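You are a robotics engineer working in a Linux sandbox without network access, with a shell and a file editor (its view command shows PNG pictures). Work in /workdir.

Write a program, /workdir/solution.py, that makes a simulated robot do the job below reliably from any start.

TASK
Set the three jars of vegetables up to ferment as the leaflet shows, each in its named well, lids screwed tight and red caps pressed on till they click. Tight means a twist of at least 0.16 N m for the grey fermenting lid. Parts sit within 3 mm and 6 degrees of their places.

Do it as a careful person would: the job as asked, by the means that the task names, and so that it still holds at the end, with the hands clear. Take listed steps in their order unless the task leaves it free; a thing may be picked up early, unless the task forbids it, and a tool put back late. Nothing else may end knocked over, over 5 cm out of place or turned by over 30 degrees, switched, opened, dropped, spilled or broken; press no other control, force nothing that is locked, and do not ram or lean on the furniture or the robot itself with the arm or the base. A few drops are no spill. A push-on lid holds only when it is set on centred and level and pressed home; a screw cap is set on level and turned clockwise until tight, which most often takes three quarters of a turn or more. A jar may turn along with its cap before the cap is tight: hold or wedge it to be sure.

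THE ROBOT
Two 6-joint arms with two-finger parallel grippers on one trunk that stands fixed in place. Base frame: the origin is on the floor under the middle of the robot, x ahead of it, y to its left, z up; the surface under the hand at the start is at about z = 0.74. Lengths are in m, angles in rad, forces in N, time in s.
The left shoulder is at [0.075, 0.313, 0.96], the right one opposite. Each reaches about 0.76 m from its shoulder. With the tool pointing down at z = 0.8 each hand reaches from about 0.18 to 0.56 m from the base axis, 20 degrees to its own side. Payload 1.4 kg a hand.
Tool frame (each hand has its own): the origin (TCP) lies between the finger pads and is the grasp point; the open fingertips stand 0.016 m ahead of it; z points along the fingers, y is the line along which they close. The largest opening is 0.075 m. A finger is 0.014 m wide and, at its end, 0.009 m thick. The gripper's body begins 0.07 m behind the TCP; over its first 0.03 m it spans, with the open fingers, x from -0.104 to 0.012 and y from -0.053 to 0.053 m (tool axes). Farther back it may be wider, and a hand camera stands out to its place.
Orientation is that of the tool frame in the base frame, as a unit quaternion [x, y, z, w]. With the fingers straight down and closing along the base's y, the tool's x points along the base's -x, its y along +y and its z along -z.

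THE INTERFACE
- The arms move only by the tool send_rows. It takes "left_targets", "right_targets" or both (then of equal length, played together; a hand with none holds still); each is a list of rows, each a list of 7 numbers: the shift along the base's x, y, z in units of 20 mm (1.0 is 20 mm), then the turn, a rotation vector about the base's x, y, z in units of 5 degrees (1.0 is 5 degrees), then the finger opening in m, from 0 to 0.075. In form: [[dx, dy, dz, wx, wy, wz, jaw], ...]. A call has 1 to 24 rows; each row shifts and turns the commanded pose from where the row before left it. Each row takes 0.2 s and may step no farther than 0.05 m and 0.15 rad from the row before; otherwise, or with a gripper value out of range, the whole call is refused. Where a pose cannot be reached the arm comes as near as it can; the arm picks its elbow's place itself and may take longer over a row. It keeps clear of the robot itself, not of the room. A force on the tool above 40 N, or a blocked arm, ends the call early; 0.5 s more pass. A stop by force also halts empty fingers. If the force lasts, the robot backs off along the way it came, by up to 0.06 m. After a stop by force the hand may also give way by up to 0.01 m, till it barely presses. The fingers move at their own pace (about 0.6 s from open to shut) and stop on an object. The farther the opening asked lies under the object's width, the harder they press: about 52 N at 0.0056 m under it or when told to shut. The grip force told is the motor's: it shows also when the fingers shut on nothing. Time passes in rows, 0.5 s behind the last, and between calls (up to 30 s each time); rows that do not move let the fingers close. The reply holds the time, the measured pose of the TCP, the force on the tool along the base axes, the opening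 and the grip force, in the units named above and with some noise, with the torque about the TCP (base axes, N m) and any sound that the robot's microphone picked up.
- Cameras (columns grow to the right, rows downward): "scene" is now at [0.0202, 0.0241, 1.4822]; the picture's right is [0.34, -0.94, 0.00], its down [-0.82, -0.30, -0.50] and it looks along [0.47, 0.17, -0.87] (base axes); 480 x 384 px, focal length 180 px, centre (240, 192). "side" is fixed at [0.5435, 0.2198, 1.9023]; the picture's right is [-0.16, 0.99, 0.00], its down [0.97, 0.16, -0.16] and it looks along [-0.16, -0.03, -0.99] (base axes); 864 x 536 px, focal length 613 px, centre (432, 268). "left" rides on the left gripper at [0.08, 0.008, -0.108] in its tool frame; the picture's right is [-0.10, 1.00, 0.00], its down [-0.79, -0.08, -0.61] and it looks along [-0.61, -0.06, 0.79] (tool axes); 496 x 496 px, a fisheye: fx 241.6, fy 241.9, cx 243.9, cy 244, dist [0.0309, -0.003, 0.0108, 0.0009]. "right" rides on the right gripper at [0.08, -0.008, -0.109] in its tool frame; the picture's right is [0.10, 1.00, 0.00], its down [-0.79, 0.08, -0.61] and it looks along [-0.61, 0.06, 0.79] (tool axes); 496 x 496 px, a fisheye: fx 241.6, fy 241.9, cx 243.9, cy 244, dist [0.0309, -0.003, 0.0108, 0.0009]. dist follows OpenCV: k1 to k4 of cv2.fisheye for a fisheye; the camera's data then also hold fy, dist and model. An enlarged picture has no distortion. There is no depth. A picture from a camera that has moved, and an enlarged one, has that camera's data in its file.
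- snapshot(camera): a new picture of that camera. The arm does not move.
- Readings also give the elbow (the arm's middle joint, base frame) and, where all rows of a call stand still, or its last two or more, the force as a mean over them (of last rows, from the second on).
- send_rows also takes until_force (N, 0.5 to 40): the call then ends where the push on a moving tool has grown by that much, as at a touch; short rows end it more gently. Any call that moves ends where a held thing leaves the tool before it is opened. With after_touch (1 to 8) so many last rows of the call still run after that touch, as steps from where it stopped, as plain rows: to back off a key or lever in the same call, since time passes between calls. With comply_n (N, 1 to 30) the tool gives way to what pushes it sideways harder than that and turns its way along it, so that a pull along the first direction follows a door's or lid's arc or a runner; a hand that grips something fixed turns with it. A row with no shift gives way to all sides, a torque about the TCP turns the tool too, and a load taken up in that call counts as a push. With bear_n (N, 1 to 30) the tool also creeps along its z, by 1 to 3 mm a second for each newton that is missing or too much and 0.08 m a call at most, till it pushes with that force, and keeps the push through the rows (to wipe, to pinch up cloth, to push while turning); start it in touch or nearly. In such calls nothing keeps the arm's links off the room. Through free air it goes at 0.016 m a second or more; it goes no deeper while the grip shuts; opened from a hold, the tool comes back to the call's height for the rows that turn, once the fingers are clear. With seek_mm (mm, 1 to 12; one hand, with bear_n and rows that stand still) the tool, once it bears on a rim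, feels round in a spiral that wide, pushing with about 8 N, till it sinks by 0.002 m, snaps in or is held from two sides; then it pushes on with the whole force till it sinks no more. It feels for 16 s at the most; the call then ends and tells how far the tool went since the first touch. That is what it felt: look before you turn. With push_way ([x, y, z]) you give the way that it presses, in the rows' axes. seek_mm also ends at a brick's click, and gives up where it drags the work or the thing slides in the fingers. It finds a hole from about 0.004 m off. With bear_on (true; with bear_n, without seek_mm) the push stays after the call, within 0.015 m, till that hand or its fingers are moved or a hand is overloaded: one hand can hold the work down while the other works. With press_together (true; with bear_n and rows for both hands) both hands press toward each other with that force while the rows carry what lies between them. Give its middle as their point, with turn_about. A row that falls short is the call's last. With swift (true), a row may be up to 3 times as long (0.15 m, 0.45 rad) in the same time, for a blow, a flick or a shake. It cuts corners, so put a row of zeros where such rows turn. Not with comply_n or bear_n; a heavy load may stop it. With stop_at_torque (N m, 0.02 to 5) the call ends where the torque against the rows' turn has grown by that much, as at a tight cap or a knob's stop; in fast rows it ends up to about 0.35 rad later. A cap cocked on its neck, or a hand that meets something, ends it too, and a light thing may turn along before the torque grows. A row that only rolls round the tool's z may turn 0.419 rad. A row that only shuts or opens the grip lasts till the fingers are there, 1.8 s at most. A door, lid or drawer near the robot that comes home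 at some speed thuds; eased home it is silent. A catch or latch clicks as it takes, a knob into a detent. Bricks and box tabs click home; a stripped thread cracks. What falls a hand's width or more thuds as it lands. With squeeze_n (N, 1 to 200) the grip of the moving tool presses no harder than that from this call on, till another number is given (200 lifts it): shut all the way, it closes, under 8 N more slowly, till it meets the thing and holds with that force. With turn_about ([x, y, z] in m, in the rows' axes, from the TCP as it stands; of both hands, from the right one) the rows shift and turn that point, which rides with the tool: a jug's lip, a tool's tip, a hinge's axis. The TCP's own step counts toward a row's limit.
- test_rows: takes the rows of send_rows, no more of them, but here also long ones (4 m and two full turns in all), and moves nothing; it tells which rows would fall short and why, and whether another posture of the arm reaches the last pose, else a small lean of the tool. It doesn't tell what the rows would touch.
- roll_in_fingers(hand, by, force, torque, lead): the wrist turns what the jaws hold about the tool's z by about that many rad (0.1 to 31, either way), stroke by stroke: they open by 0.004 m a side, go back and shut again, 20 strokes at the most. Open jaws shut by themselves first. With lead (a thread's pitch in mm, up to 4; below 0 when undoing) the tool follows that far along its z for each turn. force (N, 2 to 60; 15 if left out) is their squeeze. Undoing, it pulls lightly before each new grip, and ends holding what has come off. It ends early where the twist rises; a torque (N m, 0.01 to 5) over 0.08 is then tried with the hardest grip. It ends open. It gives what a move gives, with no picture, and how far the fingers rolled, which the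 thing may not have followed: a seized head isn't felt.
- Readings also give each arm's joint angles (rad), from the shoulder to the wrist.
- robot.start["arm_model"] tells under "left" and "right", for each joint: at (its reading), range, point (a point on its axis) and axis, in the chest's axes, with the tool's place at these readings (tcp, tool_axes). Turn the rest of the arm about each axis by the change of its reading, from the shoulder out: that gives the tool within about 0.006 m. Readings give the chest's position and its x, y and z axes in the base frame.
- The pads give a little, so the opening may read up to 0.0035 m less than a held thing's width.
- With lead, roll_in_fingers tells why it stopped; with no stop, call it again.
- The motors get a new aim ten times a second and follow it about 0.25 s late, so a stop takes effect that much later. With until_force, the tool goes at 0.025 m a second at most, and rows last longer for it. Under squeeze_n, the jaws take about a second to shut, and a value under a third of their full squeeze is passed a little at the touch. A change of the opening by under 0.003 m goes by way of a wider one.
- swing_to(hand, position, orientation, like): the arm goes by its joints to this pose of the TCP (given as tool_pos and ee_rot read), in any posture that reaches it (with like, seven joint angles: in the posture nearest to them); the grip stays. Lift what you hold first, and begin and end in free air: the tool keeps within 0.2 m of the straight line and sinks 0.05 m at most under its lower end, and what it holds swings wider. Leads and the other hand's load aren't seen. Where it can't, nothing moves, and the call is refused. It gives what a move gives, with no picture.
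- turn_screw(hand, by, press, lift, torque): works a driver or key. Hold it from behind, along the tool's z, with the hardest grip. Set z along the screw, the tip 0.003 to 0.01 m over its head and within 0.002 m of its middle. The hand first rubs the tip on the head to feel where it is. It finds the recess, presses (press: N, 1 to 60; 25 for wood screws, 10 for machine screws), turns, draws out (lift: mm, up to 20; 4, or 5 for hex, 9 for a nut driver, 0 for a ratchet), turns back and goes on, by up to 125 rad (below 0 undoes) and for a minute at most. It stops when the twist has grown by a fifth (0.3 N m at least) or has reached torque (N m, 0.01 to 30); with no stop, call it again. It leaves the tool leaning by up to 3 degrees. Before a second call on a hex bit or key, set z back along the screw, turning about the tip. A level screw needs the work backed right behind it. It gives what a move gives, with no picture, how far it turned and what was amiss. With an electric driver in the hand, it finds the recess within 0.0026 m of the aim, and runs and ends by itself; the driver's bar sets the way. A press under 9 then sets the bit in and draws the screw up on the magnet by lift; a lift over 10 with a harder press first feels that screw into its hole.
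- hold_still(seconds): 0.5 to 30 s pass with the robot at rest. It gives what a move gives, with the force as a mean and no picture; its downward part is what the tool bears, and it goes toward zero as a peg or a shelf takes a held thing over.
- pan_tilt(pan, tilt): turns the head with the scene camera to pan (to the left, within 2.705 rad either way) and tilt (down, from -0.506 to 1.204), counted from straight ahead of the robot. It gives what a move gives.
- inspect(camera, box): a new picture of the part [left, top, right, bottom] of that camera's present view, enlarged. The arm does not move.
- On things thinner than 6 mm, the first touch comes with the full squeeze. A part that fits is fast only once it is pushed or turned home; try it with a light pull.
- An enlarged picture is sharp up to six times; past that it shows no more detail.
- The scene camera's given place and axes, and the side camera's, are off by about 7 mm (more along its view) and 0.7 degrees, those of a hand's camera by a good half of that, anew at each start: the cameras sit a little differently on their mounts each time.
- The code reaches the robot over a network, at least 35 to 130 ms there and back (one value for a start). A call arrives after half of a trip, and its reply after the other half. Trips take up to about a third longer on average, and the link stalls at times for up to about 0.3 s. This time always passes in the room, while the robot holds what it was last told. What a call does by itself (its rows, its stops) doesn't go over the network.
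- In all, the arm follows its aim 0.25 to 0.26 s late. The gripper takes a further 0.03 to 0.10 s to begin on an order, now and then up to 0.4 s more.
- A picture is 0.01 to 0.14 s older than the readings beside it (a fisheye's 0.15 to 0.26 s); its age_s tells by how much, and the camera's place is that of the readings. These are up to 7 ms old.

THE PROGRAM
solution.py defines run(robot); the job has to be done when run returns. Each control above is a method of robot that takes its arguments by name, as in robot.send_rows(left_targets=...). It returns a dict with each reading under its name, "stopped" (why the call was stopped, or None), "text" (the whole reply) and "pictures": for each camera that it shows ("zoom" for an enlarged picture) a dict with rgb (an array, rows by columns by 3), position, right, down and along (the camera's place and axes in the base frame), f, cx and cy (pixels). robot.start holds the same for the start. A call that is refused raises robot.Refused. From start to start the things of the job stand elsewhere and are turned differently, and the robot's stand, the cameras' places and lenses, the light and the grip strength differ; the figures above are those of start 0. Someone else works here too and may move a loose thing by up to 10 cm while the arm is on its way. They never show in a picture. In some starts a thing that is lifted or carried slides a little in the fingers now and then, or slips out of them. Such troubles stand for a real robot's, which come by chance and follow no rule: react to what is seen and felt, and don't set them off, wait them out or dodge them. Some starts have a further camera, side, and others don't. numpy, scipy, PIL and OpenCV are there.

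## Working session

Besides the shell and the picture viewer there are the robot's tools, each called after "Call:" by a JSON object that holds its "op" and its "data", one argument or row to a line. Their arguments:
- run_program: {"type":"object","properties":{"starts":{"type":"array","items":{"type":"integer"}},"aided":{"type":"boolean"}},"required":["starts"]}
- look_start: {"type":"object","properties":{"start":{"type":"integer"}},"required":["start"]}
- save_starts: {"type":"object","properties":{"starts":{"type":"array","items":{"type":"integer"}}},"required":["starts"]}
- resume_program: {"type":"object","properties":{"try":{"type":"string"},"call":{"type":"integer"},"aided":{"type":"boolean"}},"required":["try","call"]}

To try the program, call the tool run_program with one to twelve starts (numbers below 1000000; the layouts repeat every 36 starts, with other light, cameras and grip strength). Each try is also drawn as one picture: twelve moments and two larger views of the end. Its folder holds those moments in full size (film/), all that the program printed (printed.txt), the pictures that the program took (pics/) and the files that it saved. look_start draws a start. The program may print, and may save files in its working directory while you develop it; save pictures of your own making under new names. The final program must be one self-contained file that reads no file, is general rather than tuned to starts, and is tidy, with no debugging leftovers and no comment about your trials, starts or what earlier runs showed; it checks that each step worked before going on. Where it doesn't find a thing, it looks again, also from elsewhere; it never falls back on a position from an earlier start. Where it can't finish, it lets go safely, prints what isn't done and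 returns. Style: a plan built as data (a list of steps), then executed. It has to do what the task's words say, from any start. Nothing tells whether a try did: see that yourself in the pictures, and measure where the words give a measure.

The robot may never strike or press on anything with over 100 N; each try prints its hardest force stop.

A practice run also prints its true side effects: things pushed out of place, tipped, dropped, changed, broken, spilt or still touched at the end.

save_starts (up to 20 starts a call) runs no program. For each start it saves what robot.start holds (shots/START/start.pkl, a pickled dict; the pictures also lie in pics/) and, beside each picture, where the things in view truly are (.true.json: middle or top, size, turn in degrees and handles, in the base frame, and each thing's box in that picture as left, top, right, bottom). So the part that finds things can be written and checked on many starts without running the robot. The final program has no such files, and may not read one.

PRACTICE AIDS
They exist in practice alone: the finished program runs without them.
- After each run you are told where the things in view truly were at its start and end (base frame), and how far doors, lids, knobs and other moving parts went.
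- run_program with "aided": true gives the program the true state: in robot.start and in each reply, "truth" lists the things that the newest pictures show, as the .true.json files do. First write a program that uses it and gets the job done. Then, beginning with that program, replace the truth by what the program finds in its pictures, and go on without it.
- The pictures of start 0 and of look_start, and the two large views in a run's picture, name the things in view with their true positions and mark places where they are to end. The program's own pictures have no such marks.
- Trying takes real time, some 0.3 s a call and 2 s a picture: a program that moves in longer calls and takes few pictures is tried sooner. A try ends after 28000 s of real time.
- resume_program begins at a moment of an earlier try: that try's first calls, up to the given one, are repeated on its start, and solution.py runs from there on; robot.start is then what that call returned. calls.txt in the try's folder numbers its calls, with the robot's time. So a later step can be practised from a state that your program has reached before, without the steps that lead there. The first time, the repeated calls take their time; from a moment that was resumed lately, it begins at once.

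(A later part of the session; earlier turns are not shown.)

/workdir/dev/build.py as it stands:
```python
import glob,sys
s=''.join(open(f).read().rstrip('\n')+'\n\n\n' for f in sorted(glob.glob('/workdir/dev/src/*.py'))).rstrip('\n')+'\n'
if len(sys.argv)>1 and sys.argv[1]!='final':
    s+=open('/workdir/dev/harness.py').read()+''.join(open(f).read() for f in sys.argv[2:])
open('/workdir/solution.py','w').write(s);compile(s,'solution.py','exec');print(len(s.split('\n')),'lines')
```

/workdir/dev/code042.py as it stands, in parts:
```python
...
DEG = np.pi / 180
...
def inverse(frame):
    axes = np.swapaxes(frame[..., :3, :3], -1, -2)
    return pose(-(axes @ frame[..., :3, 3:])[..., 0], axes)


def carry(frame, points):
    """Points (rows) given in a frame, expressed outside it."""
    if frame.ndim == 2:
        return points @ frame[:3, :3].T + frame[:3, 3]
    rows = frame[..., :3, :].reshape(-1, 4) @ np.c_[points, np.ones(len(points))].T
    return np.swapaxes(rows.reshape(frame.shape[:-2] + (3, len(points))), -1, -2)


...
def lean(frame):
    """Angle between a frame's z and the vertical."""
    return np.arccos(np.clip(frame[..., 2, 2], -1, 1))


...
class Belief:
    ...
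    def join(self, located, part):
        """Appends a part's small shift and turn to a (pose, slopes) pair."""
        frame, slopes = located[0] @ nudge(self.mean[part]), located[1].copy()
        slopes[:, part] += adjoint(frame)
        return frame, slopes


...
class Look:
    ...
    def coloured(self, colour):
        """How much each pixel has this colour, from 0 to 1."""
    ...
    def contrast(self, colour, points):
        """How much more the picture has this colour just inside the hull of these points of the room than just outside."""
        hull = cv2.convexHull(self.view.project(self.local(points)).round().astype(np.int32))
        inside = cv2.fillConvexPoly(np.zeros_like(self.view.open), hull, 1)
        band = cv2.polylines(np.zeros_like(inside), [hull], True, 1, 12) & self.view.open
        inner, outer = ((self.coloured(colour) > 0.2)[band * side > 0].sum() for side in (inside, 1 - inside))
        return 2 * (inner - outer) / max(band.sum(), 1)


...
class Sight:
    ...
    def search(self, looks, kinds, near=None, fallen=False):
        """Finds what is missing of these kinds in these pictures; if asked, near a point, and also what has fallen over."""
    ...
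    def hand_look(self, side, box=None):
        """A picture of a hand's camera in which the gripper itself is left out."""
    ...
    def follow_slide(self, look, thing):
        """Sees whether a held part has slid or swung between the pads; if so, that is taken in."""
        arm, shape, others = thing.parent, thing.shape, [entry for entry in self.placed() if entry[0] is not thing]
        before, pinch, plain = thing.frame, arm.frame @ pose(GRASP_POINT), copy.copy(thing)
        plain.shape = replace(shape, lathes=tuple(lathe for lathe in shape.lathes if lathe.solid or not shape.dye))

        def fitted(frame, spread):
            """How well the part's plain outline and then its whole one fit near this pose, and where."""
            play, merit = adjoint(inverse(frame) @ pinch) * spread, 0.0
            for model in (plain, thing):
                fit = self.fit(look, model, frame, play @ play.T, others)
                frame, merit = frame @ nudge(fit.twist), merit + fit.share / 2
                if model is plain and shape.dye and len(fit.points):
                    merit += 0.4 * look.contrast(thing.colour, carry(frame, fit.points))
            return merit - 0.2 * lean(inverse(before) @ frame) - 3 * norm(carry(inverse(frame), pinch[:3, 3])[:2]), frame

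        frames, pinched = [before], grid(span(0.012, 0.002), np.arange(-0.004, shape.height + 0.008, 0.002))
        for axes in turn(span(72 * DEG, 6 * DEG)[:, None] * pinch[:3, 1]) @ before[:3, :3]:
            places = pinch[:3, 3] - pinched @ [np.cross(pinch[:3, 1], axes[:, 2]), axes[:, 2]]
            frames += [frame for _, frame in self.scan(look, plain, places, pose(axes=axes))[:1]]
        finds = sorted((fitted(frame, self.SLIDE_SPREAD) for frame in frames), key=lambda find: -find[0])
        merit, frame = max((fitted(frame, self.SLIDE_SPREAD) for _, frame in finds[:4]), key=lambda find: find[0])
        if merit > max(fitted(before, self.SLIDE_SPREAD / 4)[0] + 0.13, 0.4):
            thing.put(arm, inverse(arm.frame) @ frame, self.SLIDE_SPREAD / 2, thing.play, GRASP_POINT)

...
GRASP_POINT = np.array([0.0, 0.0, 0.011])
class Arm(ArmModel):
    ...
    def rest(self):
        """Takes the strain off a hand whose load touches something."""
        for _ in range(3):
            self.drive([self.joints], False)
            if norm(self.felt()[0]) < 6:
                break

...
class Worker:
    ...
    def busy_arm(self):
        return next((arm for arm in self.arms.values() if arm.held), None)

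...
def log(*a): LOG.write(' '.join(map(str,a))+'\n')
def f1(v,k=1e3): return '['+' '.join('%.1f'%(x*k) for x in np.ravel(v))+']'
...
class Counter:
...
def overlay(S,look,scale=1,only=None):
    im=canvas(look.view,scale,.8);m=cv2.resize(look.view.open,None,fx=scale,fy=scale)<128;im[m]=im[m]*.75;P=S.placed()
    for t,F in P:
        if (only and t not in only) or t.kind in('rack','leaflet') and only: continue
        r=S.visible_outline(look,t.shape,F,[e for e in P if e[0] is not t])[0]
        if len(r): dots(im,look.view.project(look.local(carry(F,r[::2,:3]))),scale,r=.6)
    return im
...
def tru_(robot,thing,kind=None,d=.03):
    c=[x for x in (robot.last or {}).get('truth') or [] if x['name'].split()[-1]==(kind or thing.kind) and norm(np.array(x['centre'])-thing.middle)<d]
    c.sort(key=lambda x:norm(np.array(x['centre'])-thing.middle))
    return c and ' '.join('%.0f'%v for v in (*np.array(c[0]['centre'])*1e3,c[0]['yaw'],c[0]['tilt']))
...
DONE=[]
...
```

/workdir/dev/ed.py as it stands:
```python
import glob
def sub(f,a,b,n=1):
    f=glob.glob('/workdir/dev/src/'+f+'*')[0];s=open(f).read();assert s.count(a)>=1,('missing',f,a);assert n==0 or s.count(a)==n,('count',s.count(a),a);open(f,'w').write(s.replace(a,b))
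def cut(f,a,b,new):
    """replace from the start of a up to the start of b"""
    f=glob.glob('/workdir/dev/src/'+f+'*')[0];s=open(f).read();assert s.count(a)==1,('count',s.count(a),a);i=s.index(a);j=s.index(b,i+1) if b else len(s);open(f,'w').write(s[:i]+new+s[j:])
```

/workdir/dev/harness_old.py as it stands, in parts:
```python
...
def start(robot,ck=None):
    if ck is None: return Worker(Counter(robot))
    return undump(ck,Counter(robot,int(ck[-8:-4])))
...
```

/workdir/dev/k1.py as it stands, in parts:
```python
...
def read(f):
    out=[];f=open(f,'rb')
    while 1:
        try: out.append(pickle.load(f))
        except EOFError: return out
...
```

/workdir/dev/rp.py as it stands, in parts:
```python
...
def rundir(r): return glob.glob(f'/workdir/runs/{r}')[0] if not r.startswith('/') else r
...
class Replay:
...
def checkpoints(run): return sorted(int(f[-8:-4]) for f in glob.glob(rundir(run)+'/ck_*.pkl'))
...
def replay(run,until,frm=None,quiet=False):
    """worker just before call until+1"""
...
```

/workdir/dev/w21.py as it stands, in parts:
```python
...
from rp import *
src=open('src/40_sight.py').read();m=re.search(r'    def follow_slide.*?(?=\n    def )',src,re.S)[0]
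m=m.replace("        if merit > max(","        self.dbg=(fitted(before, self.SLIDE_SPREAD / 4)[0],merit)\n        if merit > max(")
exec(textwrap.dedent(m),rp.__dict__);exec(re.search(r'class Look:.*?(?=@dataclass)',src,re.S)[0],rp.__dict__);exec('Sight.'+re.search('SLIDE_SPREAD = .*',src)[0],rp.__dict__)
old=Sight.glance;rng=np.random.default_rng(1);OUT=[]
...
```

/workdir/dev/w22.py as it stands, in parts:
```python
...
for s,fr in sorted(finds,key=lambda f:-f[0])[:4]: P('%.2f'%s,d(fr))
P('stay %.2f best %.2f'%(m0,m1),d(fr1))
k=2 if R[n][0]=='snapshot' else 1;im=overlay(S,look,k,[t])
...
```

Call:
{"op": "run_program", "data": {
  "starts": [403,404,407,410,413,414],
  "aided": true
}}

```text
start 403: the program ran to its end; ended at 505 s after 294 calls; force stops 0; side effects: none; picture: runs/042_start403/film.png
truly, at the start (base frame, m): fermenting jar stand middle [0.42, 0.115, 0.754], turned -90.0 degrees; kraut jar middle [0.389, 0.363, 0.792], turned -11.0 degrees; stoneware weight middle [0.499, 0.341, 0.755], turned -177.0 degrees; clear airlock middle [0.49, -0.162, 0.774], turned 45.0 degrees; yellow airlock float middle [0.607, -0.035, 0.755], turned 105.0 degrees; beet jar middle [0.59, 0.352, 0.792], turned -163.0 degrees; stoneware weight middle [0.544, 0.441, 0.755], turned -29.0 degrees; clear airlock middle [0.41, -0.361, 0.774], turned -36.0 degrees; yellow airlock float middle [0.455, -0.212, 0.755], turned -92.0 degrees; carrot jar middle [0.706, 0.41, 0.792], turned 52.0 degrees; stoneware weight middle [0.619, 0.507, 0.755], turned 16.0 degrees; clear airlock middle [0.533, -0.016, 0.774], turned -3.0 degrees; yellow airlock float middle [0.431, -0.159, 0.755], turned 89.0 degrees; grey fermenting lid middle [0.537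, 0.251, 0.754], turned -138.0 degrees; red airlock cap middle [0.319, 0.207, 0.746], turned 127.0 degrees; grey fermenting lid middle [0.399, -0.097, 0.754], turned -78.0 degrees
truly, at the end (base frame, m): fermenting jar stand middle [0.42, 0.115, 0.754], turned -90.0 degrees; kraut jar middle [0.419, 0.215, 0.802], turned -36.0 degrees; stoneware weight middle [0.418, 0.117, 0.837], turned 105.0 degrees; clear airlock middle [0.49, -0.162, 0.774], turned 45.0 degrees; yellow airlock float middle [0.607, -0.035, 0.755], turned 105.0 degrees; beet jar middle [0.418, 0.117, 0.802], turned 121.0 degrees; stoneware weight middle [0.544, 0.441, 0.755], turned -29.0 degrees; clear airlock middle [0.41, -0.361, 0.774], turned -36.0 degrees; yellow airlock float middle [0.455, -0.212, 0.755], turned -92.0 degrees; carrot jar middle [0.418, 0.016, 0.802], turned 28.0 degrees; stoneware weight middle [0.619, 0.507, 0.755], turned 16.0 degrees; clear airlock middle [0.418, 0.117, 0.889], turned 3.0 degrees; yellow airlock float middle [0.419, 0.117, 0.895], turned 96.0 degrees; grey fermenting lid middle [0.537, 0.251, 0.754], turned -138.0 degrees; red airlock cap middle [0.418, 0.117, 0.92], turned 179.0 degrees; grey fermenting lid middle [0.418, 0.117, 0.856], turned -98.0 degrees
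undone 0

start 404: the program ran to its end; ended at 499 s after 276 calls; force stops 0; side effects: none; picture: runs/042_start404/film.png
truly, at the start (base frame, m): fermenting jar stand middle [0.313, 0.157, 0.754], turned 88.0 degrees; kraut jar middle [0.389, 0.633, 0.792], turned -68.0 degrees; stoneware weight middle [0.284, 0.37, 0.755], turned 26.0 degrees; clear airlock middle [0.641, -0.174, 0.774], turned 20.0 degrees; yellow airlock float middle [0.341, -0.04, 0.755], turned -59.0 degrees; beet jar middle [0.563, 0.501, 0.792], turned -60.0 degrees; stoneware weight middle [0.495, 0.332, 0.755], turned 83.0 degrees; clear airlock middle [0.483, 0.138, 0.774], turned 165.0 degrees; yellow airlock float middle [0.384, -0.258, 0.755], turned -166.0 degrees; carrot jar middle [0.362, 0.426, 0.792], turned -90.0 degrees; stoneware weight middle [0.472, 0.495, 0.755], turned 44.0 degrees; clear airlock middle [0.566, -0.293, 0.774], turned -158.0 degrees; yellow airlock float middle [0.31, -0.366, 0.755], turned -9.0 degrees; grey fermenting lid middle [0.447, 0.233, 0.754], turned -142.0 degrees; red airlock cap middle [0.481, 0.015, 0.746], turned 79.0 degrees; grey fermenting lid middle [0.342, -0.147, 0.754], turned 67.0 degrees
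truly, at the end (base frame, m): fermenting jar stand middle [0.313, 0.157, 0.754], turned 88.0 degrees; kraut jar middle [0.308, 0.059, 0.802], turned -161.0 degrees; stoneware weight middle [0.284, 0.37, 0.755], turned 26.0 degrees; clear airlock middle [0.641, -0.174, 0.774], turned 20.0 degrees; yellow airlock float middle [0.314, 0.158, 0.895], turned -45.0 degrees; beet jar middle [0.312, 0.159, 0.802], turned -154.0 degrees; stoneware weight middle [0.312, 0.159, 0.837], turned 6.0 degrees; clear airlock middle [0.312, 0.159, 0.889], turned 156.0 degrees; yellow airlock float middle [0.384, -0.258, 0.755], turned -166.0 degrees; carrot jar middle [0.318, 0.257, 0.802], turned -123.0 degrees; stoneware weight middle [0.472, 0.495, 0.755], turned 44.0 degrees; clear airlock middle [0.566, -0.293, 0.774], turned -158.0 degrees; yellow airlock float middle [0.31, -0.366, 0.755], turned -9.0 degrees; grey fermenting lid middle [0.447, 0.233, 0.754], turned -142.0 degrees; red airlock cap middle [0.312, 0.159, 0.92], turned 82.0 degrees; grey fermenting lid middle [0.312, 0.159, 0.856], turned 54.0 degrees
undone 0

start 407: the program ran to its end; ended at 527 s after 311 calls; force stops 0; side effects: none; picture: runs/042_start407/film.png
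truly, at the start (base frame, m): fermenting jar stand middle [0.389, 0.22, 0.754], turned -95.0 degrees; kraut jar middle [0.502, 0.629, 0.792], turned 100.0 degrees; stoneware weight middle [0.411, 0.437, 0.755], turned 7.0 degrees; clear airlock middle [0.618, -0.135, 0.774], turned -177.0 degrees; yellow airlock float middle [0.42, 0.027, 0.755], turned -150.0 degrees; beet jar middle [0.497, 0.162, 0.792], turned 177.0 degrees; stoneware weight middle [0.33, 0.432, 0.755], turned -167.0 degrees; clear airlock middle [0.326, 0.013, 0.774], turned -8.0 degrees; yellow airlock float middle [0.278, 0.011, 0.755], turned -98.0 degrees; carrot jar middle [0.654, 0.504, 0.792], turned 178.0 degrees; stoneware weight middle [0.383, 0.72, 0.755], turned -136.0 degrees; clear airlock middle [0.289, 0.079, 0.774], turned 98.0 degrees; yellow airlock float middle [0.591, -0.064, 0.755], turned 103.0 degrees; grey fermenting lid middle [0.53, 0.303, 0.754], turned 165.0 degrees; red airlock cap middle [0.407, -0.096, 0.746], turned 56.0 degrees; grey fermenting lid middle [0.526, 0.398, 0.754], turned -57.0 degrees
truly, at the end (base frame, m): fermenting jar stand middle [0.389, 0.22, 0.754], turned -95.0 degrees; kraut jar middle [0.398, 0.321, 0.802], turned 65.0 degrees; stoneware weight middle [0.411, 0.437, 0.755], turned 7.0 degrees; clear airlock middle [0.618, -0.135, 0.774], turned -177.0 degrees; yellow airlock float middle [0.388, 0.219, 0.895], turned -126.0 degrees; beet jar middle [0.387, 0.22, 0.802], turned 152.0 degrees; stoneware weight middle [0.387, 0.221, 0.837], turned 119.0 degrees; clear airlock middle [0.387, 0.22, 0.889], turned 26.0 degrees; yellow airlock float middle [0.278, 0.011, 0.755], turned -98.0 degrees; carrot jar middle [0.38, 0.12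, 0.802], turned 143.0 degrees; stoneware weight middle [0.383, 0.72, 0.755], turned -136.0 degrees; clear airlock middle [0.289, 0.079, 0.774], turned 98.0 degrees; yellow airlock float middle [0.591, -0.064, 0.755], turned 103.0 degrees; grey fermenting lid middle [0.53, 0.303, 0.754], turned 165.0 degrees; red airlock cap middle [0.387, 0.22, 0.92], turned 102.0 degrees; grey fermenting lid middle [0.387, 0.22, 0.856], turned -108.0 degrees
undone 0

start 410: the program ran to its end; ended at 512 s after 290 calls; force stops 0; side effects: none; picture: runs/042_start410/film.png
truly, at the start (base frame, m): fermenting jar stand middle [0.377, 0.15, 0.754], turned -92.0 degrees; kraut jar middle [0.371, 0.48, 0.792], turned 46.0 degrees; stoneware weight middle [0.379, 0.367, 0.755], turned -134.0 degrees; clear airlock middle [0.689, -0.208, 0.774], turned -112.0 degrees; yellow airlock float middle [0.361, -0.05, 0.755], turned -74.0 degrees; beet jar middle [0.469, 0.418, 0.792], turned 39.0 degrees; stoneware weight middle [0.378, 0.62, 0.755], turned -151.0 degrees; clear airlock middle [0.468, -0.197, 0.774], turned 11.0 degrees; yellow airlock float middle [0.406, -0.068, 0.755], turned 130.0 degrees; carrot jar middle [0.571, 0.462, 0.792], turned -86.0 degrees; stoneware weight middle [0.496, 0.513, 0.755], turned 20.0 degrees; clear airlock middle [0.499, -0.303, 0.774], turned -49.0 degrees; yellow airlock float middle [0.326, -0.262, 0.755], turned 150.0 degrees; grey fermenting lid middle [0.682, 0.471, 0.754], turned 14.0 degrees; red airlock cap middle [0.303, -0.055, 0.746], turned 40.0 degrees; grey fermenting lid middle [0.517, 0.235, 0.754], turned 172.0 degrees
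truly, at the end (base frame, m): fermenting jar stand middle [0.377, 0.15, 0.754], turned -92.0 degrees; kraut jar middle [0.38, 0.25, 0.802], turned 6.0 degrees; stoneware weight middle [0.379, 0.367, 0.755], turned -134.0 degrees; clear airlock middle [0.689, -0.208, 0.774], turned -112.0 degrees; yellow airlock float middle [0.377, 0.15, 0.895], turned -48.0 degrees; beet jar middle [0.377, 0.15, 0.802], turned -28.0 degrees; stoneware weight middle [0.378, 0.62, 0.755], turned -151.0 degrees; clear airlock middle [0.376, 0.15, 0.889], turned 52.0 degrees; yellow airlock float middle [0.406, -0.068, 0.755], turned 130.0 degrees; carrot jar middle [0.375, 0.05, 0.802], turned -142.0 degrees; stoneware weight middle [0.376, 0.15, 0.837], turned -58.0 degrees; clear airlock middle [0.499, -0.303, 0.774], turned -49.0 degrees; yellow airlock float middle [0.326, -0.262, 0.755], turned 150.0 degrees; grey fermenting lid middle [0.682, 0.471, 0.754], turned 14.0 degrees; red airlock cap middle [0.303, -0.055, 0.746], turned 40.0 degrees; grey fermenting lid middle [0.517, 0.235, 0.754], turned 172.0 degrees
undone 0

start 413: the program ran to its end; ended at 512 s after 295 calls; force stops 0; side effects: none; picture: runs/042_start413/film.png
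truly, at the start (base frame, m): fermenting jar stand middle [0.396, 0.301, 0.754], turned -83.0 degrees; kraut jar middle [0.421, 0.7, 0.792], turned -35.0 degrees; stoneware weight middle [0.527, 0.694, 0.755], turned 163.0 degrees; clear airlock middle [0.331, 0.024, 0.774], turned -143.0 degrees; yellow airlock float middle [0.56, -0.247, 0.755], turned -117.0 degrees; beet jar middle [0.536, 0.474, 0.792], turned 143.0 degrees; stoneware weight middle [0.58, 0.58, 0.755], turned -169.0 degrees; clear airlock middle [0.483, -0.238, 0.774], turned 77.0 degrees; yellow airlock float middle [0.342, 0.116, 0.755], turned 79.0 degrees; carrot jar middle [0.697, 0.555, 0.792], turned -23.0 degrees; stoneware weight middle [0.383, 0.582, 0.755], turned -55.0 degrees; clear airlock middle [0.511, -0.125, 0.774], turned 22.0 degrees; yellow airlock float middle [0.42, -0.238, 0.755], turned -20.0 degrees; grey fermenting lid middle [0.533, 0.371, 0.754], turned 34.0 degrees; red airlock cap middle [0.489, 0.079, 0.746], turned -144.0 degrees; grey fermenting lid middle [0.532, 0.258, 0.754], turned 9.0 degrees
truly, at the end (base frame, m): fermenting jar stand middle [0.396, 0.301, 0.754], turned -83.0 degrees; kraut jar middle [0.383, 0.399, 0.802], turned -66.0 degrees; stoneware weight middle [0.527, 0.694, 0.755], turned 163.0 degrees; clear airlock middle [0.396, 0.302, 0.889], turned -97.0 degrees; yellow airlock float middle [0.56, -0.247, 0.755], turned -117.0 degrees; beet jar middle [0.396, 0.302, 0.802], turned 82.0 degrees; stoneware weight middle [0.58, 0.58, 0.755], turned -169.0 degrees; clear airlock middle [0.483, -0.238, 0.774], turned 77.0 degrees; yellow airlock float middle [0.395, 0.302, 0.895], turned 8.0 degrees; carrot jar middle [0.407, 0.2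, 0.802], turned -46.0 degrees; stoneware weight middle [0.396, 0.303, 0.837], turned -139.0 degrees; clear airlock middle [0.511, -0.125, 0.774], turned 22.0 degrees; yellow airlock float middle [0.42, -0.238, 0.755], turned -20.0 degrees; grey fermenting lid middle [0.396, 0.302, 0.856], turned -15.0 degrees; red airlock cap middle [0.489, 0.079, 0.746], turned -144.0 degrees; grey fermenting lid middle [0.532, 0.258, 0.754], turned 9.0 degrees
undone 0

start 414: the program ran to its end; ended at 703 s after 395 calls; force stops 0; side effects: none; picture: runs/042_start414/film.png
truly, at the start (base frame, m): fermenting jar stand middle [0.395, 0.208, 0.754], turned 86.0 degrees; kraut jar middle [0.366, 0.558, 0.792], turned 19.0 degrees; stoneware weight middle [0.412, 0.687, 0.755], turned -63.0 degrees; clear airlock middle [0.613, -0.12, 0.774], turned 5.0 degrees; yellow airlock float middle [0.371, -0.171, 0.755], turned 159.0 degrees; beet jar middle [0.528, 0.321, 0.792], turned -136.0 degrees; stoneware weight middle [0.388, 0.432, 0.755], turned -119.0 degrees; clear airlock middle [0.443, -0.093, 0.774], turned 170.0 degrees; yellow airlock float middle [0.292, -0.037, 0.755], turned -117.0 degrees; carrot jar middle [0.532, 0.418, 0.792], turned 27.0 degrees; stoneware weight middle [0.521, 0.595, 0.755], turned -115.0 degrees; clear airlock middle [0.423, 0.008, 0.774], turned -24.0 degrees; yellow airlock float middle [0.434, -0.2, 0.755], turned -108.0 degrees; grey fermenting lid middle [0.301, 0.434, 0.754], turned -82.0 degrees; red airlock cap middle [0.502, -0.279, 0.746], turned 171.0 degrees; grey fermenting lid middle [0.534, 0.218, 0.754], turned -78.0 degrees
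truly, at the end (base frame, m): fermenting jar stand middle [0.385, 0.21, 0.754], turned 89.0 degrees; kraut jar middle [0.383, 0.112, 0.802], turned -42.0 degrees; stoneware weight middle [0.412, 0.687, 0.755], turned -63.0 degrees; clear airlock middle [0.613, -0.12, 0.774], turned 5.0 degrees; yellow airlock float middle [0.371, -0.171, 0.755], turned 159.0 degrees; beet jar middle [0.384, 0.211, 0.802], turned -129.0 degrees; stoneware weight middle [0.384, 0.211, 0.837], turned 179.0 degrees; clear airlock middle [0.443, -0.093, 0.774], turned 170.0 degrees; yellow airlock float middle [0.386, 0.21, 0.895], turned -71.0 degrees; carrot jar middle [0.386, 0.31, 0.802], turned 15.0 degrees; stoneware weight middle [0.521, 0.595, 0.755], turned -115.0 degrees; clear airlock middle [0.384, 0.211, 0.889], turned 0.0 degrees; yellow airlock float middle [0.434, -0.2, 0.755], turned -108.0 degrees; grey fermenting lid middle [0.301, 0.434, 0.754], turned -82.0 degrees; red airlock cap middle [0.502, -0.279, 0.746], turned 171.0 degrees; grey fermenting lid middle [0.534, 0.218, 0.754], turned -78.0 degrees
undone 0
```

```bash
cd /workdir/dev; for s in 403 404 407 410 413 414; do echo "== $s"; grep -E "SLID|FOLLOW|TROUBLE" ../runs/042_start$s/log.txt | cut -c1-170; done
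```

```text
== 403
SLID jar 41 swing -19
  FOLLOW 32 jar moved [-15.7 -3.2 -3.3] swung 19 now [372.2 362.2 888.1] lean 0 true 382 362 887 -10 1
TROUBLE Moved('the jar has slid in the fingers') at ['fit:2439']
SLID jar 16 swing -14
SLID jar 18 swing -15
  FOLLOW 111 jar moved [-6.8 0.7 -17.9] swung 14 now [401.8 10.9 824.6] lean 15 true 408 15 824 28 16
SLID weight 2 swing -27
SLID lid 3 swing -17
SLID airlock 9 swing -4
SLID float 3 swing -6
SLID cap 2 swing -27
== 404
SLID jar 43 swing 8
  FOLLOW 29 jar moved [5.7 6.0 -2.8] swung 8 now [378.2 631.4 878.9] lean 0 true 388 631 878 -68 0
TROUBLE Moved('the jar has slid in the fingers') at ['fit:2439']
SLID jar 18 swing -13
  FOLLOW 78 jar moved [-4.1 2.2 -18.9] swung 13 now [299.9 154.9 828.5] lean 13 true 309 158 828 -113 12
SLID jar 24 swing 5
  FOLLOW 108 jar moved [1.6 0.4 -22.6] swung 5 now [306.5 255.3 822.4] lean 5 true 318 256 821 -123 5
SLID weight 2 swing -6
SLID lid 5 swing -21
  FOLLOW 160 lid moved [-0.1 -0.2 -4.7] swung 21 now [302.2 153.4 891.0] lean 20 true 311 156 891 93 21
TROUBLE Moved('the lid has slid in the fingers') at ['fit:2445', 'check_base:2097']
SLID airlock 10 swing -20
SLID float 2 swing -5
SLID cap 2 swing -20
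== 407
SLID jar 41 swing -9
  FOLLOW 30 jar moved [-5.0 -3.5 -0.5] swung 9 now [487.0 628.2 886.6] lean 1 true 498 627 885 100 1
TROUBLE Moved('the jar has slid in the fingers') at ['fit:2439']
SLID jar 14 swing -27
  FOLLOW 78 jar moved [-15.8 5.4 -10.9] swung 16 now [367.1 222.6 834.4] lean 14 true 383 222 833 -178 26
SLID jar 22 swing -27
  FOLLOW 107 jar moved [-13.7 4.0 -19.4] swung 27 now [358.5 119.5 829.6] lean 25 true 368 122 828 141 26
SLID weight 4 swing 20
SLID lid 2 swing 7
SLID airlock 10 swing -5
SLID float 3 swing 21
SLID cap 3 swing -16
  FOLLOW 269 cap moved [0.0 0.0 0.0] swung 0 now [398.9 -97.0 803.0] lean 15 true []
TROUBLE Moved('the cap has slid in the fingers') at ['fit:2439']
== 410
SLID jar 35 swing 4
  FOLLOW 30 jar moved [2.3 1.1 5.8] swung 4 now [368.2 480.4 881.3] lean 0 true 368 478 880 46 1
TROUBLE Moved('the jar has slid in the fingers') at ['fit:2439']
SLID jar 15 swing 7
SLID jar 15 swing -22
SLID weight 1 swing 11
SLID lid 6 swing -2
SLID airlock 11 swing -24
SLID float 1 swing -13
SLID cap 3 swing -24
  FOLLOW 276 cap moved [0.0 0.0 0.0] swung 0 now [373.2 152.7 954.7] lean 22 true []
== 413
SLID jar 38 swing -20
  FOLLOW 29 jar moved [-12.0 -12.3 -1.7] swung 19 now [421.0 689.9 877.9] lean 1 true 417 694 876 -35 2
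TROUBLE Moved('the jar has slid in the fingers') at ['fit:2439']
SLID jar 21 swing -14
  FOLLOW 78 jar moved [-6.7 0.1 -22.4] swung 14 now [392.4 296.8 824.6] lean 14 true 391 302 825 122 14
SLID jar 12 swing -4
  FOLLOW 107 jar moved [-0.5 -0.3 -13.9] swung 3 now [404.9 196.2 834.0] lean 4 true 404 202 833 -46 4
SLID weight 2 swing 24
  FOLLOW 139 weight moved [0.0 0.0 0.0] swung 0 now [400.4 295.6 896.8] lean 13 true 400 300 894 -98 24
SLID lid 2 swing -19
  FOLLOW 164 lid moved [0.4 -0.2 -4.0] swung 19 now [394.4 297.0 891.1] lean 19 true 394 302 891 27 19
SLID airlock 10 swing 27
SLID float 3 swing 28
TROUBLE Hindered('the left arm does not reach') at ['fit:2446', 'lower_in:2314', 'glide:1399', 'line_to:1394']
SLID cap 2 swing 4
== 414
SLID jar 43 swing 9
  FOLLOW 29 jar moved [5.3 4.6 -5.2] swung 9 now [363.2 554.3 887.5] lean 0 true 365 556 886 19 0
TROUBLE Moved('the jar has slid in the fingers') at ['fit:2439']
SLID jar 17 swing -24
  FOLLOW 79 jar moved [0.0 0.0 0.0] swung 0 now [399.2 206.4 847.1] lean 1 true 389 211 831 -145 23
TROUBLE Trouble('the jar does not go onto the well') at ['fit:2446', 'lower_in:2330']
TROUBLE Hindered('the left arm did not get where it should') at ['recover:2483', 'free_hand:2476', 'rise:1406', 'glide:1399', 'drive:1368']
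  FOLLOW 133 jar moved [0.0 0.0 0.0] swung 0 now [377.6 198.8 842.4] lean 9 true 371 220 833 145 44
TROUBLE Hindered('the left arm did not get where it should') at ['fit:2446', 'lower_in:2314', 'glide:1399', 'drive:1368']
  FOLLOW 147 jar moved [-11.3 13.9 -9.7] swung 49 now [503.0 318.6 805.8] lean 46 true 503 323 806 162 47
  FOLLOW 159 jar moved [0.0 0.0 0.0] swung 0 now [621.9 509.4 795.1] lean 9 true 612 521 796 -140 10
TROUBLE Moved('the jar has shifted') at ['fit:2431', 'fetch:2423', 'reach_for:2160', 'check_loose:2086']
SLID weight 3 swing -15
SLID lid 6 swing -10
SLID airlock 7 swing 5
SLID float 3 swing 12
SLID cap 1 swing -15
```

```bash
cd /workdir/dev; cat > w24.py <<'E'
"""real slide pictures: follow_slide of src against truth"""
import sys,os,re,textwrap,pickle
os.environ['CODE']=sys.argv[1]
import rp
from rp import *
src=open('src/40_sight.py').read();m=re.search(r'    def follow_slide.*?(?=\n    def )',src,re.S)[0]
m=m.replace("        if merit > max(","        self.dbg=(fitted,before,merit,frame,finds)\n        if merit > max(")
exec(textwrap.dedent(m),rp.__dict__);exec(re.search(r'class Look:.*?(?=@dataclass)',src,re.S)[0],rp.__dict__);exec('Sight.'+re.search('SLIDE_SPREAD = .*',src)[0],rp.__dict__)
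rp.print=lambda *a:None;ims=[];P=lambda *a:sys.stdout.write(' '.join(map(str,a))+'\n')
for a in sys.argv[2:]:
    name_,n=a.split(':');n=int(n)
    W=replay(name_,n-1,quiet=True);S=W.sight;S.robot=Counter(Replay(name_,n-1),n-1);rp.LOG=open(os.devnull,'w')
    arm=W.busy_arm();t=arm.held;look=S.hand_look(arm.side);im0=overlay(S,look,1,[t]);rp.follow_slide(S,look,t);fitted,before,merit,frame,finds=S.dbg
    def d(fr): return f'swing {lean(inverse(before)@fr)/DEG:.0f} lean {lean(fr)/DEG:.0f} pinch{f1(carry(inverse(fr),carry(arm.frame,GRASP_POINT)))}'
    P(a,t.colour,'stay %.2f best %.2f'%(fitted(before,S.SLIDE_SPREAD/4)[0],merit),d(frame),'true',tru_(S.robot,t,d=.06))
    if os.environ.get('V'):
        for s,fr in finds[:6]: P('    %.2f'%s,d(fr))
    t.rest=t.rest@inverse(t.frame)@frame
    im=overlay(S,look,1,[t]);c=cv2.cvtColor((look.coloured(t.colour)*255).astype(np.uint8),cv2.COLOR_GRAY2BGR) if t.shape.dye else im
    ims.append(np.vstack([x[0:310,110:390] for x in(im0,im,c)]))
cv2.imwrite('m.png',cv2.resize(np.hstack(ims),None,fx=1.2,fy=1.2))
E
V=1 python w24.py code042.py 042_start414:79 042_start414:133 042_start407:78 042_start413:139
```

```text
Traceback (most recent call last):
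  File "/workdir/dev/w24.py", line 13, in <module>
    arm=W.busy_arm();t=arm.held;look=S.hand_look(arm.side);im0=overlay(S,look,1,[t]);rp.follow_slide(S,look,t);fitted,before,merit,frame,finds=S.dbg
                       ^^^^^^^^
AttributeError: 'NoneType' object has no attribute 'held'
```

View /workdir/dev/m.png

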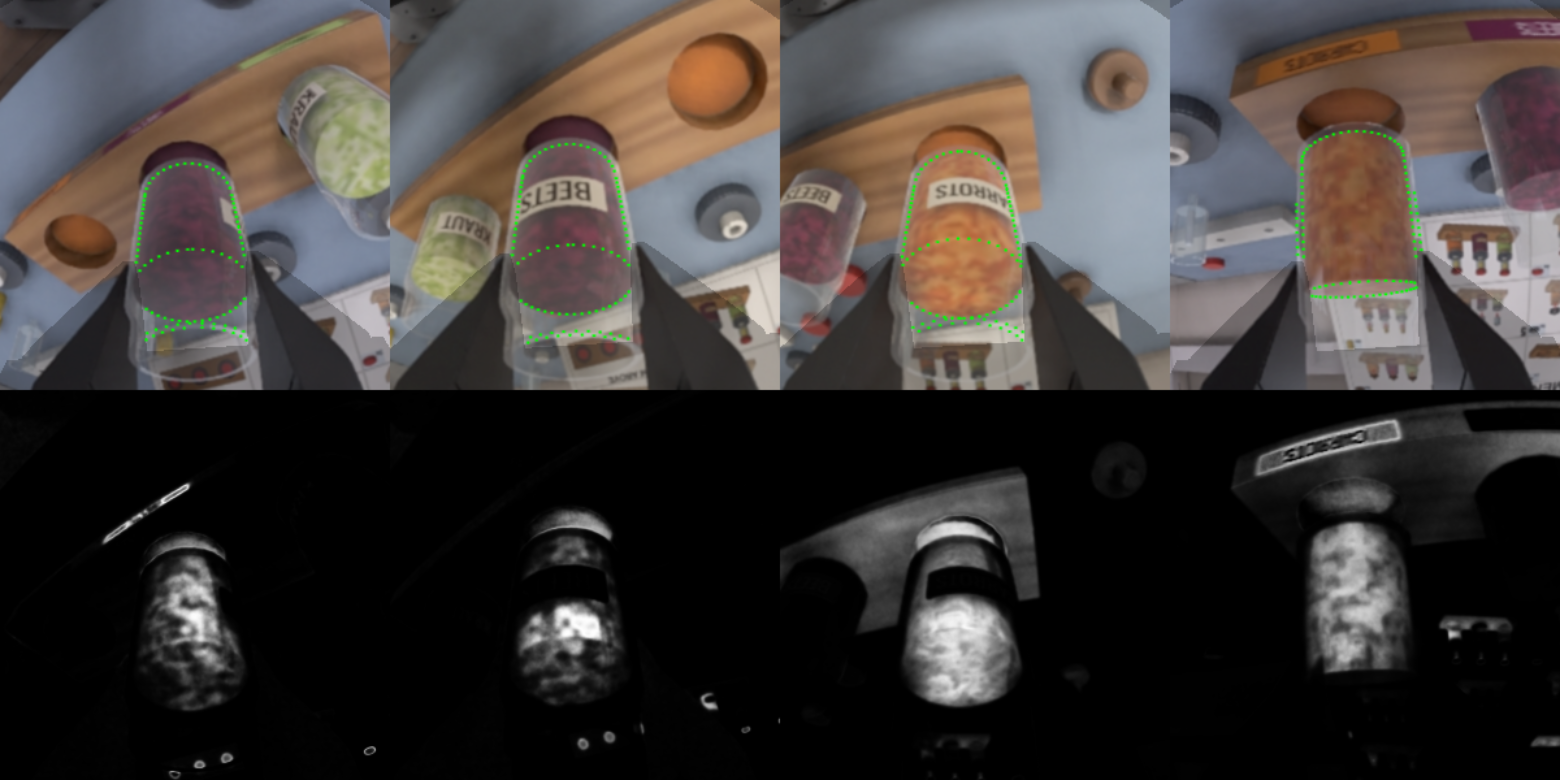

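```bash
cd /workdir/dev; python - <<'E'
s=open('w24.py').read()
s=s.replace("    W=replay(name_,n-1,quiet=True)","""    ck=max(c for c in checkpoints(name_) if c<=n-2);L=open(rundir(name_)+'/log.txt').read();L=L[:re.search(rf'STEP .* call {ck} ',L).start()]
    rp.DONE[:]=[types.SimpleNamespace(kind=k) for k in re.findall(r'SLID (\\w+)',L)]
    W=replay(name_,n-1,quiet=True)""")
open('w24.py','w').write(s)
E
V=1 python w24.py code042.py 042_start414:79 042_start414:133 042_start407:78 042_start413:139
```

```text
042_start414:79 beet stay 0.39 best 0.48 swing 32 lean 31 pinch[-12.1 1.9 82.6] true 389 211 831 -145 23
    0.49 swing 32 lean 31 pinch[-12.1 1.9 82.6]
    0.48 swing 32 lean 31 pinch[-12.1 1.9 82.6]
    0.47 swing 32 lean 31 pinch[-12.0 1.8 82.6]
    0.46 swing 11 lean 9 pinch[12.1 -0.8 87.3]
    0.46 swing 6 lean 5 pinch[3.9 -0.7 67.1]
    0.45 swing 17 lean 16 pinch[5.3 -1.9 94.7]
042_start414:133 beet stay 0.33 best 0.32 swing 4 lean 8 pinch[-5.4 0.1 61.7] true 371 220 833 145 44
    0.32 swing 4 lean 8 pinch[-5.3 0.0 61.5]
042_start407:78 beet stay 0.37 best 0.56 swing 16 lean 14 pinch[9.9 -5.1 76.2] true 383 222 833 -178 26
    0.52 swing 12 lean 10 pinch[6.6 -3.5 87.6]
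    0.51 swing 14 lean 13 pinch[10.7 -5.3 76.9]
    0.50 swing 12 lean 10 pinch[11.4 -4.0 84.8]
    0.48 swing 32 lean 31 pinch[-11.5 5.9 82.8]
    0.46 swing 26 lean 24 pinch[8.0 -4.5 84.0]
    0.45 swing 11 lean 10 pinch[2.8 -1.6 65.9]
042_start413:139 weight stay 1.06 best 1.10 swing 14 lean 27 pinch[0.4 0.2 29.8] true 400 300 894 -98 24
    1.11 swing 14 lean 27 pinch[0.3 0.2 29.7]
    1.08 swing 14 lean 27 pinch[0.4 0.2 29.6]
    1.04 swing 1 lean 14 pinch[-2.1 -1.8 24.7]
    1.04 swing 4 lean 9 pinch[-4.5 -3.6 27.4]
    1.04 swing 10 lean 22 pinch[-0.8 -1.0 28.5]
    1.03 swing 7 lean 6 pinch[-5.6 -4.5 28.1]
```

View /workdir/dev/m.png

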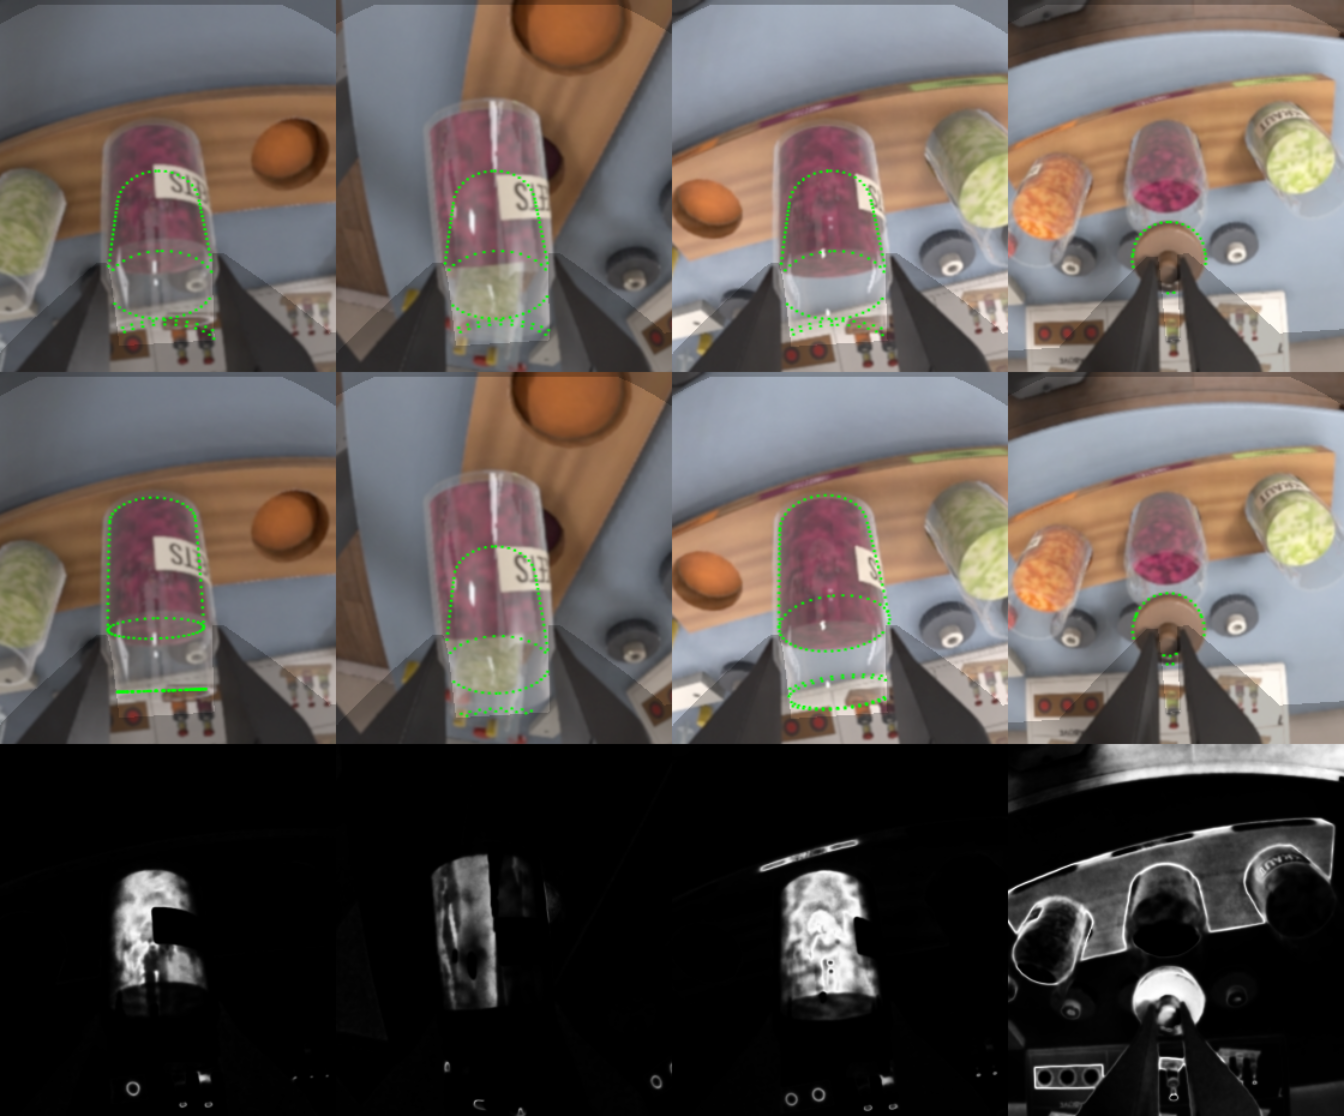

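```bash
cd /workdir/dev; cat > /tmp/e.py <<'E'
from ed import *
sub('40','plain.shape = replace(shape, lathes=tuple(','plain.shape = replace(shape, dye=(), lathes=tuple(')
sub('40','''        inner, outer = ((self.coloured(colour) > 0.2)[band * side > 0].sum() for side in (inside, 1 - inside))
''','''        inner, outer = ((self.coloured(colour)[band * side > 0] ** 0.3).sum() for side in (inside, 1 - inside))
''')
sub('40','merit += 0.4 * look.contrast','merit += 0.5 * look.contrast')
E
PYTHONPATH=.:$PYTHONPATH python /tmp/e.py
(python w24.py code042.py 042_start414:79 042_start414:133 042_start407:78 042_start413:139 042_start414:147 042_start414:159 042_start403:32 042_start403:111 > /tmp/a.txt; cp m.png m1.png) & (sleep 5; python w24.py code042.py 042_start404:78 042_start404:108 042_start407:107 042_start413:78 042_start413:107 042_start404:160 042_start410:30 > /tmp/b.txt); wait; cat /tmp/a.txt /tmp/b.txt
(for s in 403 406 407 ; do python w21.py code041.py 041_start$s 100; done > /tmp/a.txt &  for s in 404 409 410; do python w21.py code041.py 041_start$s 100; done > /tmp/b.txt; wait; cat /tmp/a.txt /tmp/b.txt | cut -c10-)
```

```text
042_start414:79 beet stay 0.41 best 0.75 swing 25 lean 23 pinch[-2.0 0.5 80.8] true 389 211 831 -145 23
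042_start414:133 beet stay 0.34 best 0.66 swing 48 lean 44 pinch[-1.8 0.1 78.5] true 371 220 833 145 44
042_start407:78 beet stay 0.40 best 0.78 swing 30 lean 28 pinch[-1.8 0.7 75.6] true 383 222 833 -178 26
042_start413:139 weight stay 0.98 best 1.00 swing 14 lean 27 pinch[0.4 0.1 29.8] true 400 300 894 -98 24
042_start414:147 beet stay 0.20 best 0.67 swing 49 lean 46 pinch[-1.6 0.1 78.3] true 503 323 806 162 47
042_start414:159 beet stay 0.85 best 0.85 swing 0 lean 9 pinch[-2.5 -0.1 78.1] true 612 521 796 -140 10
042_start403:32 kraut stay 0.44 best 1.01 swing 19 lean 0 pinch[0.0 0.1 102.7] true 382 362 887 -10 1
042_start403:111 carrot stay 0.47 best 0.80 swing 14 lean 15 pinch[-0.3 0.3 82.5] true 408 15 824 28 16
042_start404:78 beet stay 0.49 best 0.71 swing 12 lean 11 pinch[6.6 3.7 78.8] true 309 158 828 -113 12
042_start404:108 carrot stay 0.47 best 0.79 swing 5 lean 5 pinch[0.5 0.8 84.6] true 318 256 821 -123 5
042_start407:107 carrot stay 0.40 best 0.84 swing 27 lean 25 pinch[0.2 0.3 84.7] true 368 122 828 141 26
042_start413:78 beet stay 0.45 best 0.86 swing 14 lean 14 pinch[-1.0 -0.2 84.9] true 391 302 825 122 14
042_start413:107 carrot stay 0.60 best 0.88 swing 3 lean 4 pinch[-0.5 0.7 75.6] true 404 202 833 -46 4
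042_start404:160 lid stay 0.62 best 1.04 swing 21 lean 20 pinch[0.2 0.0 13.7] true 311 156 891 93 21
042_start410:30 kraut stay 0.67 best 1.02 swing 4 lean 0 pinch[0.7 0.7 96.1] true 368 478 880 46 1
403 29 jar v=True (0,0) err 0.0 0.95/0.94 | (29,0) err 29.3! 0.86/0.94 | (40,-53) err 0.1 0.35/0.76 t5.5
403 56 jar v=True (0,0) err 0.0 0.77/0.81 | (22,0) err 5.4! 0.56/0.81 | (18,-48) err 5.4! 0.32/0.63 t6.5
403 82 jar v=True (0,0) err 0.0 1.02/1.02 | (26,0) err 0.6 0.68/1.02 | (23,-45) err 0.6 0.39/0.86 t4.2
406 33 jar v=True (0,0) err 0.0 0.87/0.86 | (29,0) err 6.2! 0.65/0.83 | (40,-53) err 43.1! 0.29/0.65 t5.7
406 60 jar v=True (0,0) err 0.0 0.77/0.81 | (22,0) err 1.3 0.60/0.81 | (18,-48) err 1.3 0.37/0.65 t6.2
406 84 jar v=True (0,0) err 0.0 0.90/0.90 | (26,0) err 25.5! 0.74/0.85 | (23,-45) err 6.4! 0.30/0.63 t6.4
407 29 jar v=True (0,0) err 0.0 0.86/0.89 | (29,0) err 29.3! 0.90/0.98 | (40,-53) err 1.5 0.25/0.70 t5.3
407 51 jar v=True (0,0) err 0.0 0.86/0.87 | (22,0) err 0.5 0.59/0.86 | (18,-48) err 0.5 0.35/0.69 t4.7
407 79 jar v=True (0,0) err 0.0 1.01/1.01 | (26,0) err 0.2 0.68/1.01 | (23,-45) err 0.2 0.42/0.85 t5.4
404 31 jar v=True (0,0) err 0.0 0.96/0.96 | (29,0) err 29.3! 0.77/0.89 | (40,-53) err 41.5! 0.24/0.71 t5.7
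404 58 jar v=True (0,0) err 0.0 0.74/0.69 | (22,0) err 30.0! 0.57/0.72 | (18,-48) err 46.3! 0.55/0.59 t6.2
404 81 jar v=True (0,0) err 0.0 0.86/0.86 | (26,0) err 25.5! 0.78/0.85 | (23,-45) err 36.4! 0.35/0.78 t5.9
409 34 lid v=True (0,0) err 0.0 0.87/0.88 | (8,0) err 1.4 0.27/0.88 | (11,-53) err 1.3 0.07/0.70 t4.1
409 53 jar v=True (0,0) err 0.0 0.83/0.74 | (22,0) err 29.6! 0.60/0.84 | (18,-48) err 46.4! 0.51/0.65 t5.3
409 77 jar v=True (0,0) err 0.0 0.90/0.91 | (26,0) err 0.7 0.67/0.91 | (23,-45) err 0.6 0.20/0.75 t5.1
410 29 jar v=True (0,0) err 0.0 0.98/0.99 | (29,0) err 0.4 0.79/0.99 | (40,-53) err 43.0! 0.23/0.70 t5.6
410 52 jar v=True (0,0) err 0.0 0.83/0.85 | (22,0) err 6.4! 0.62/0.83 | (18,-48) err 6.4! 0.33/0.66 t4.7
410 81 jar v=True (0,0) err 0.0 0.83/0.84 | (26,0) err 25.5! 0.83/0.78 | (23,-45) err 41.6! 0.48/0.72 t5.7
```

```bash
cd /workdir/dev; python build.py dev; cp ../solution.py code043.py; cp -r src src_043
```

```text
2719 lines
```

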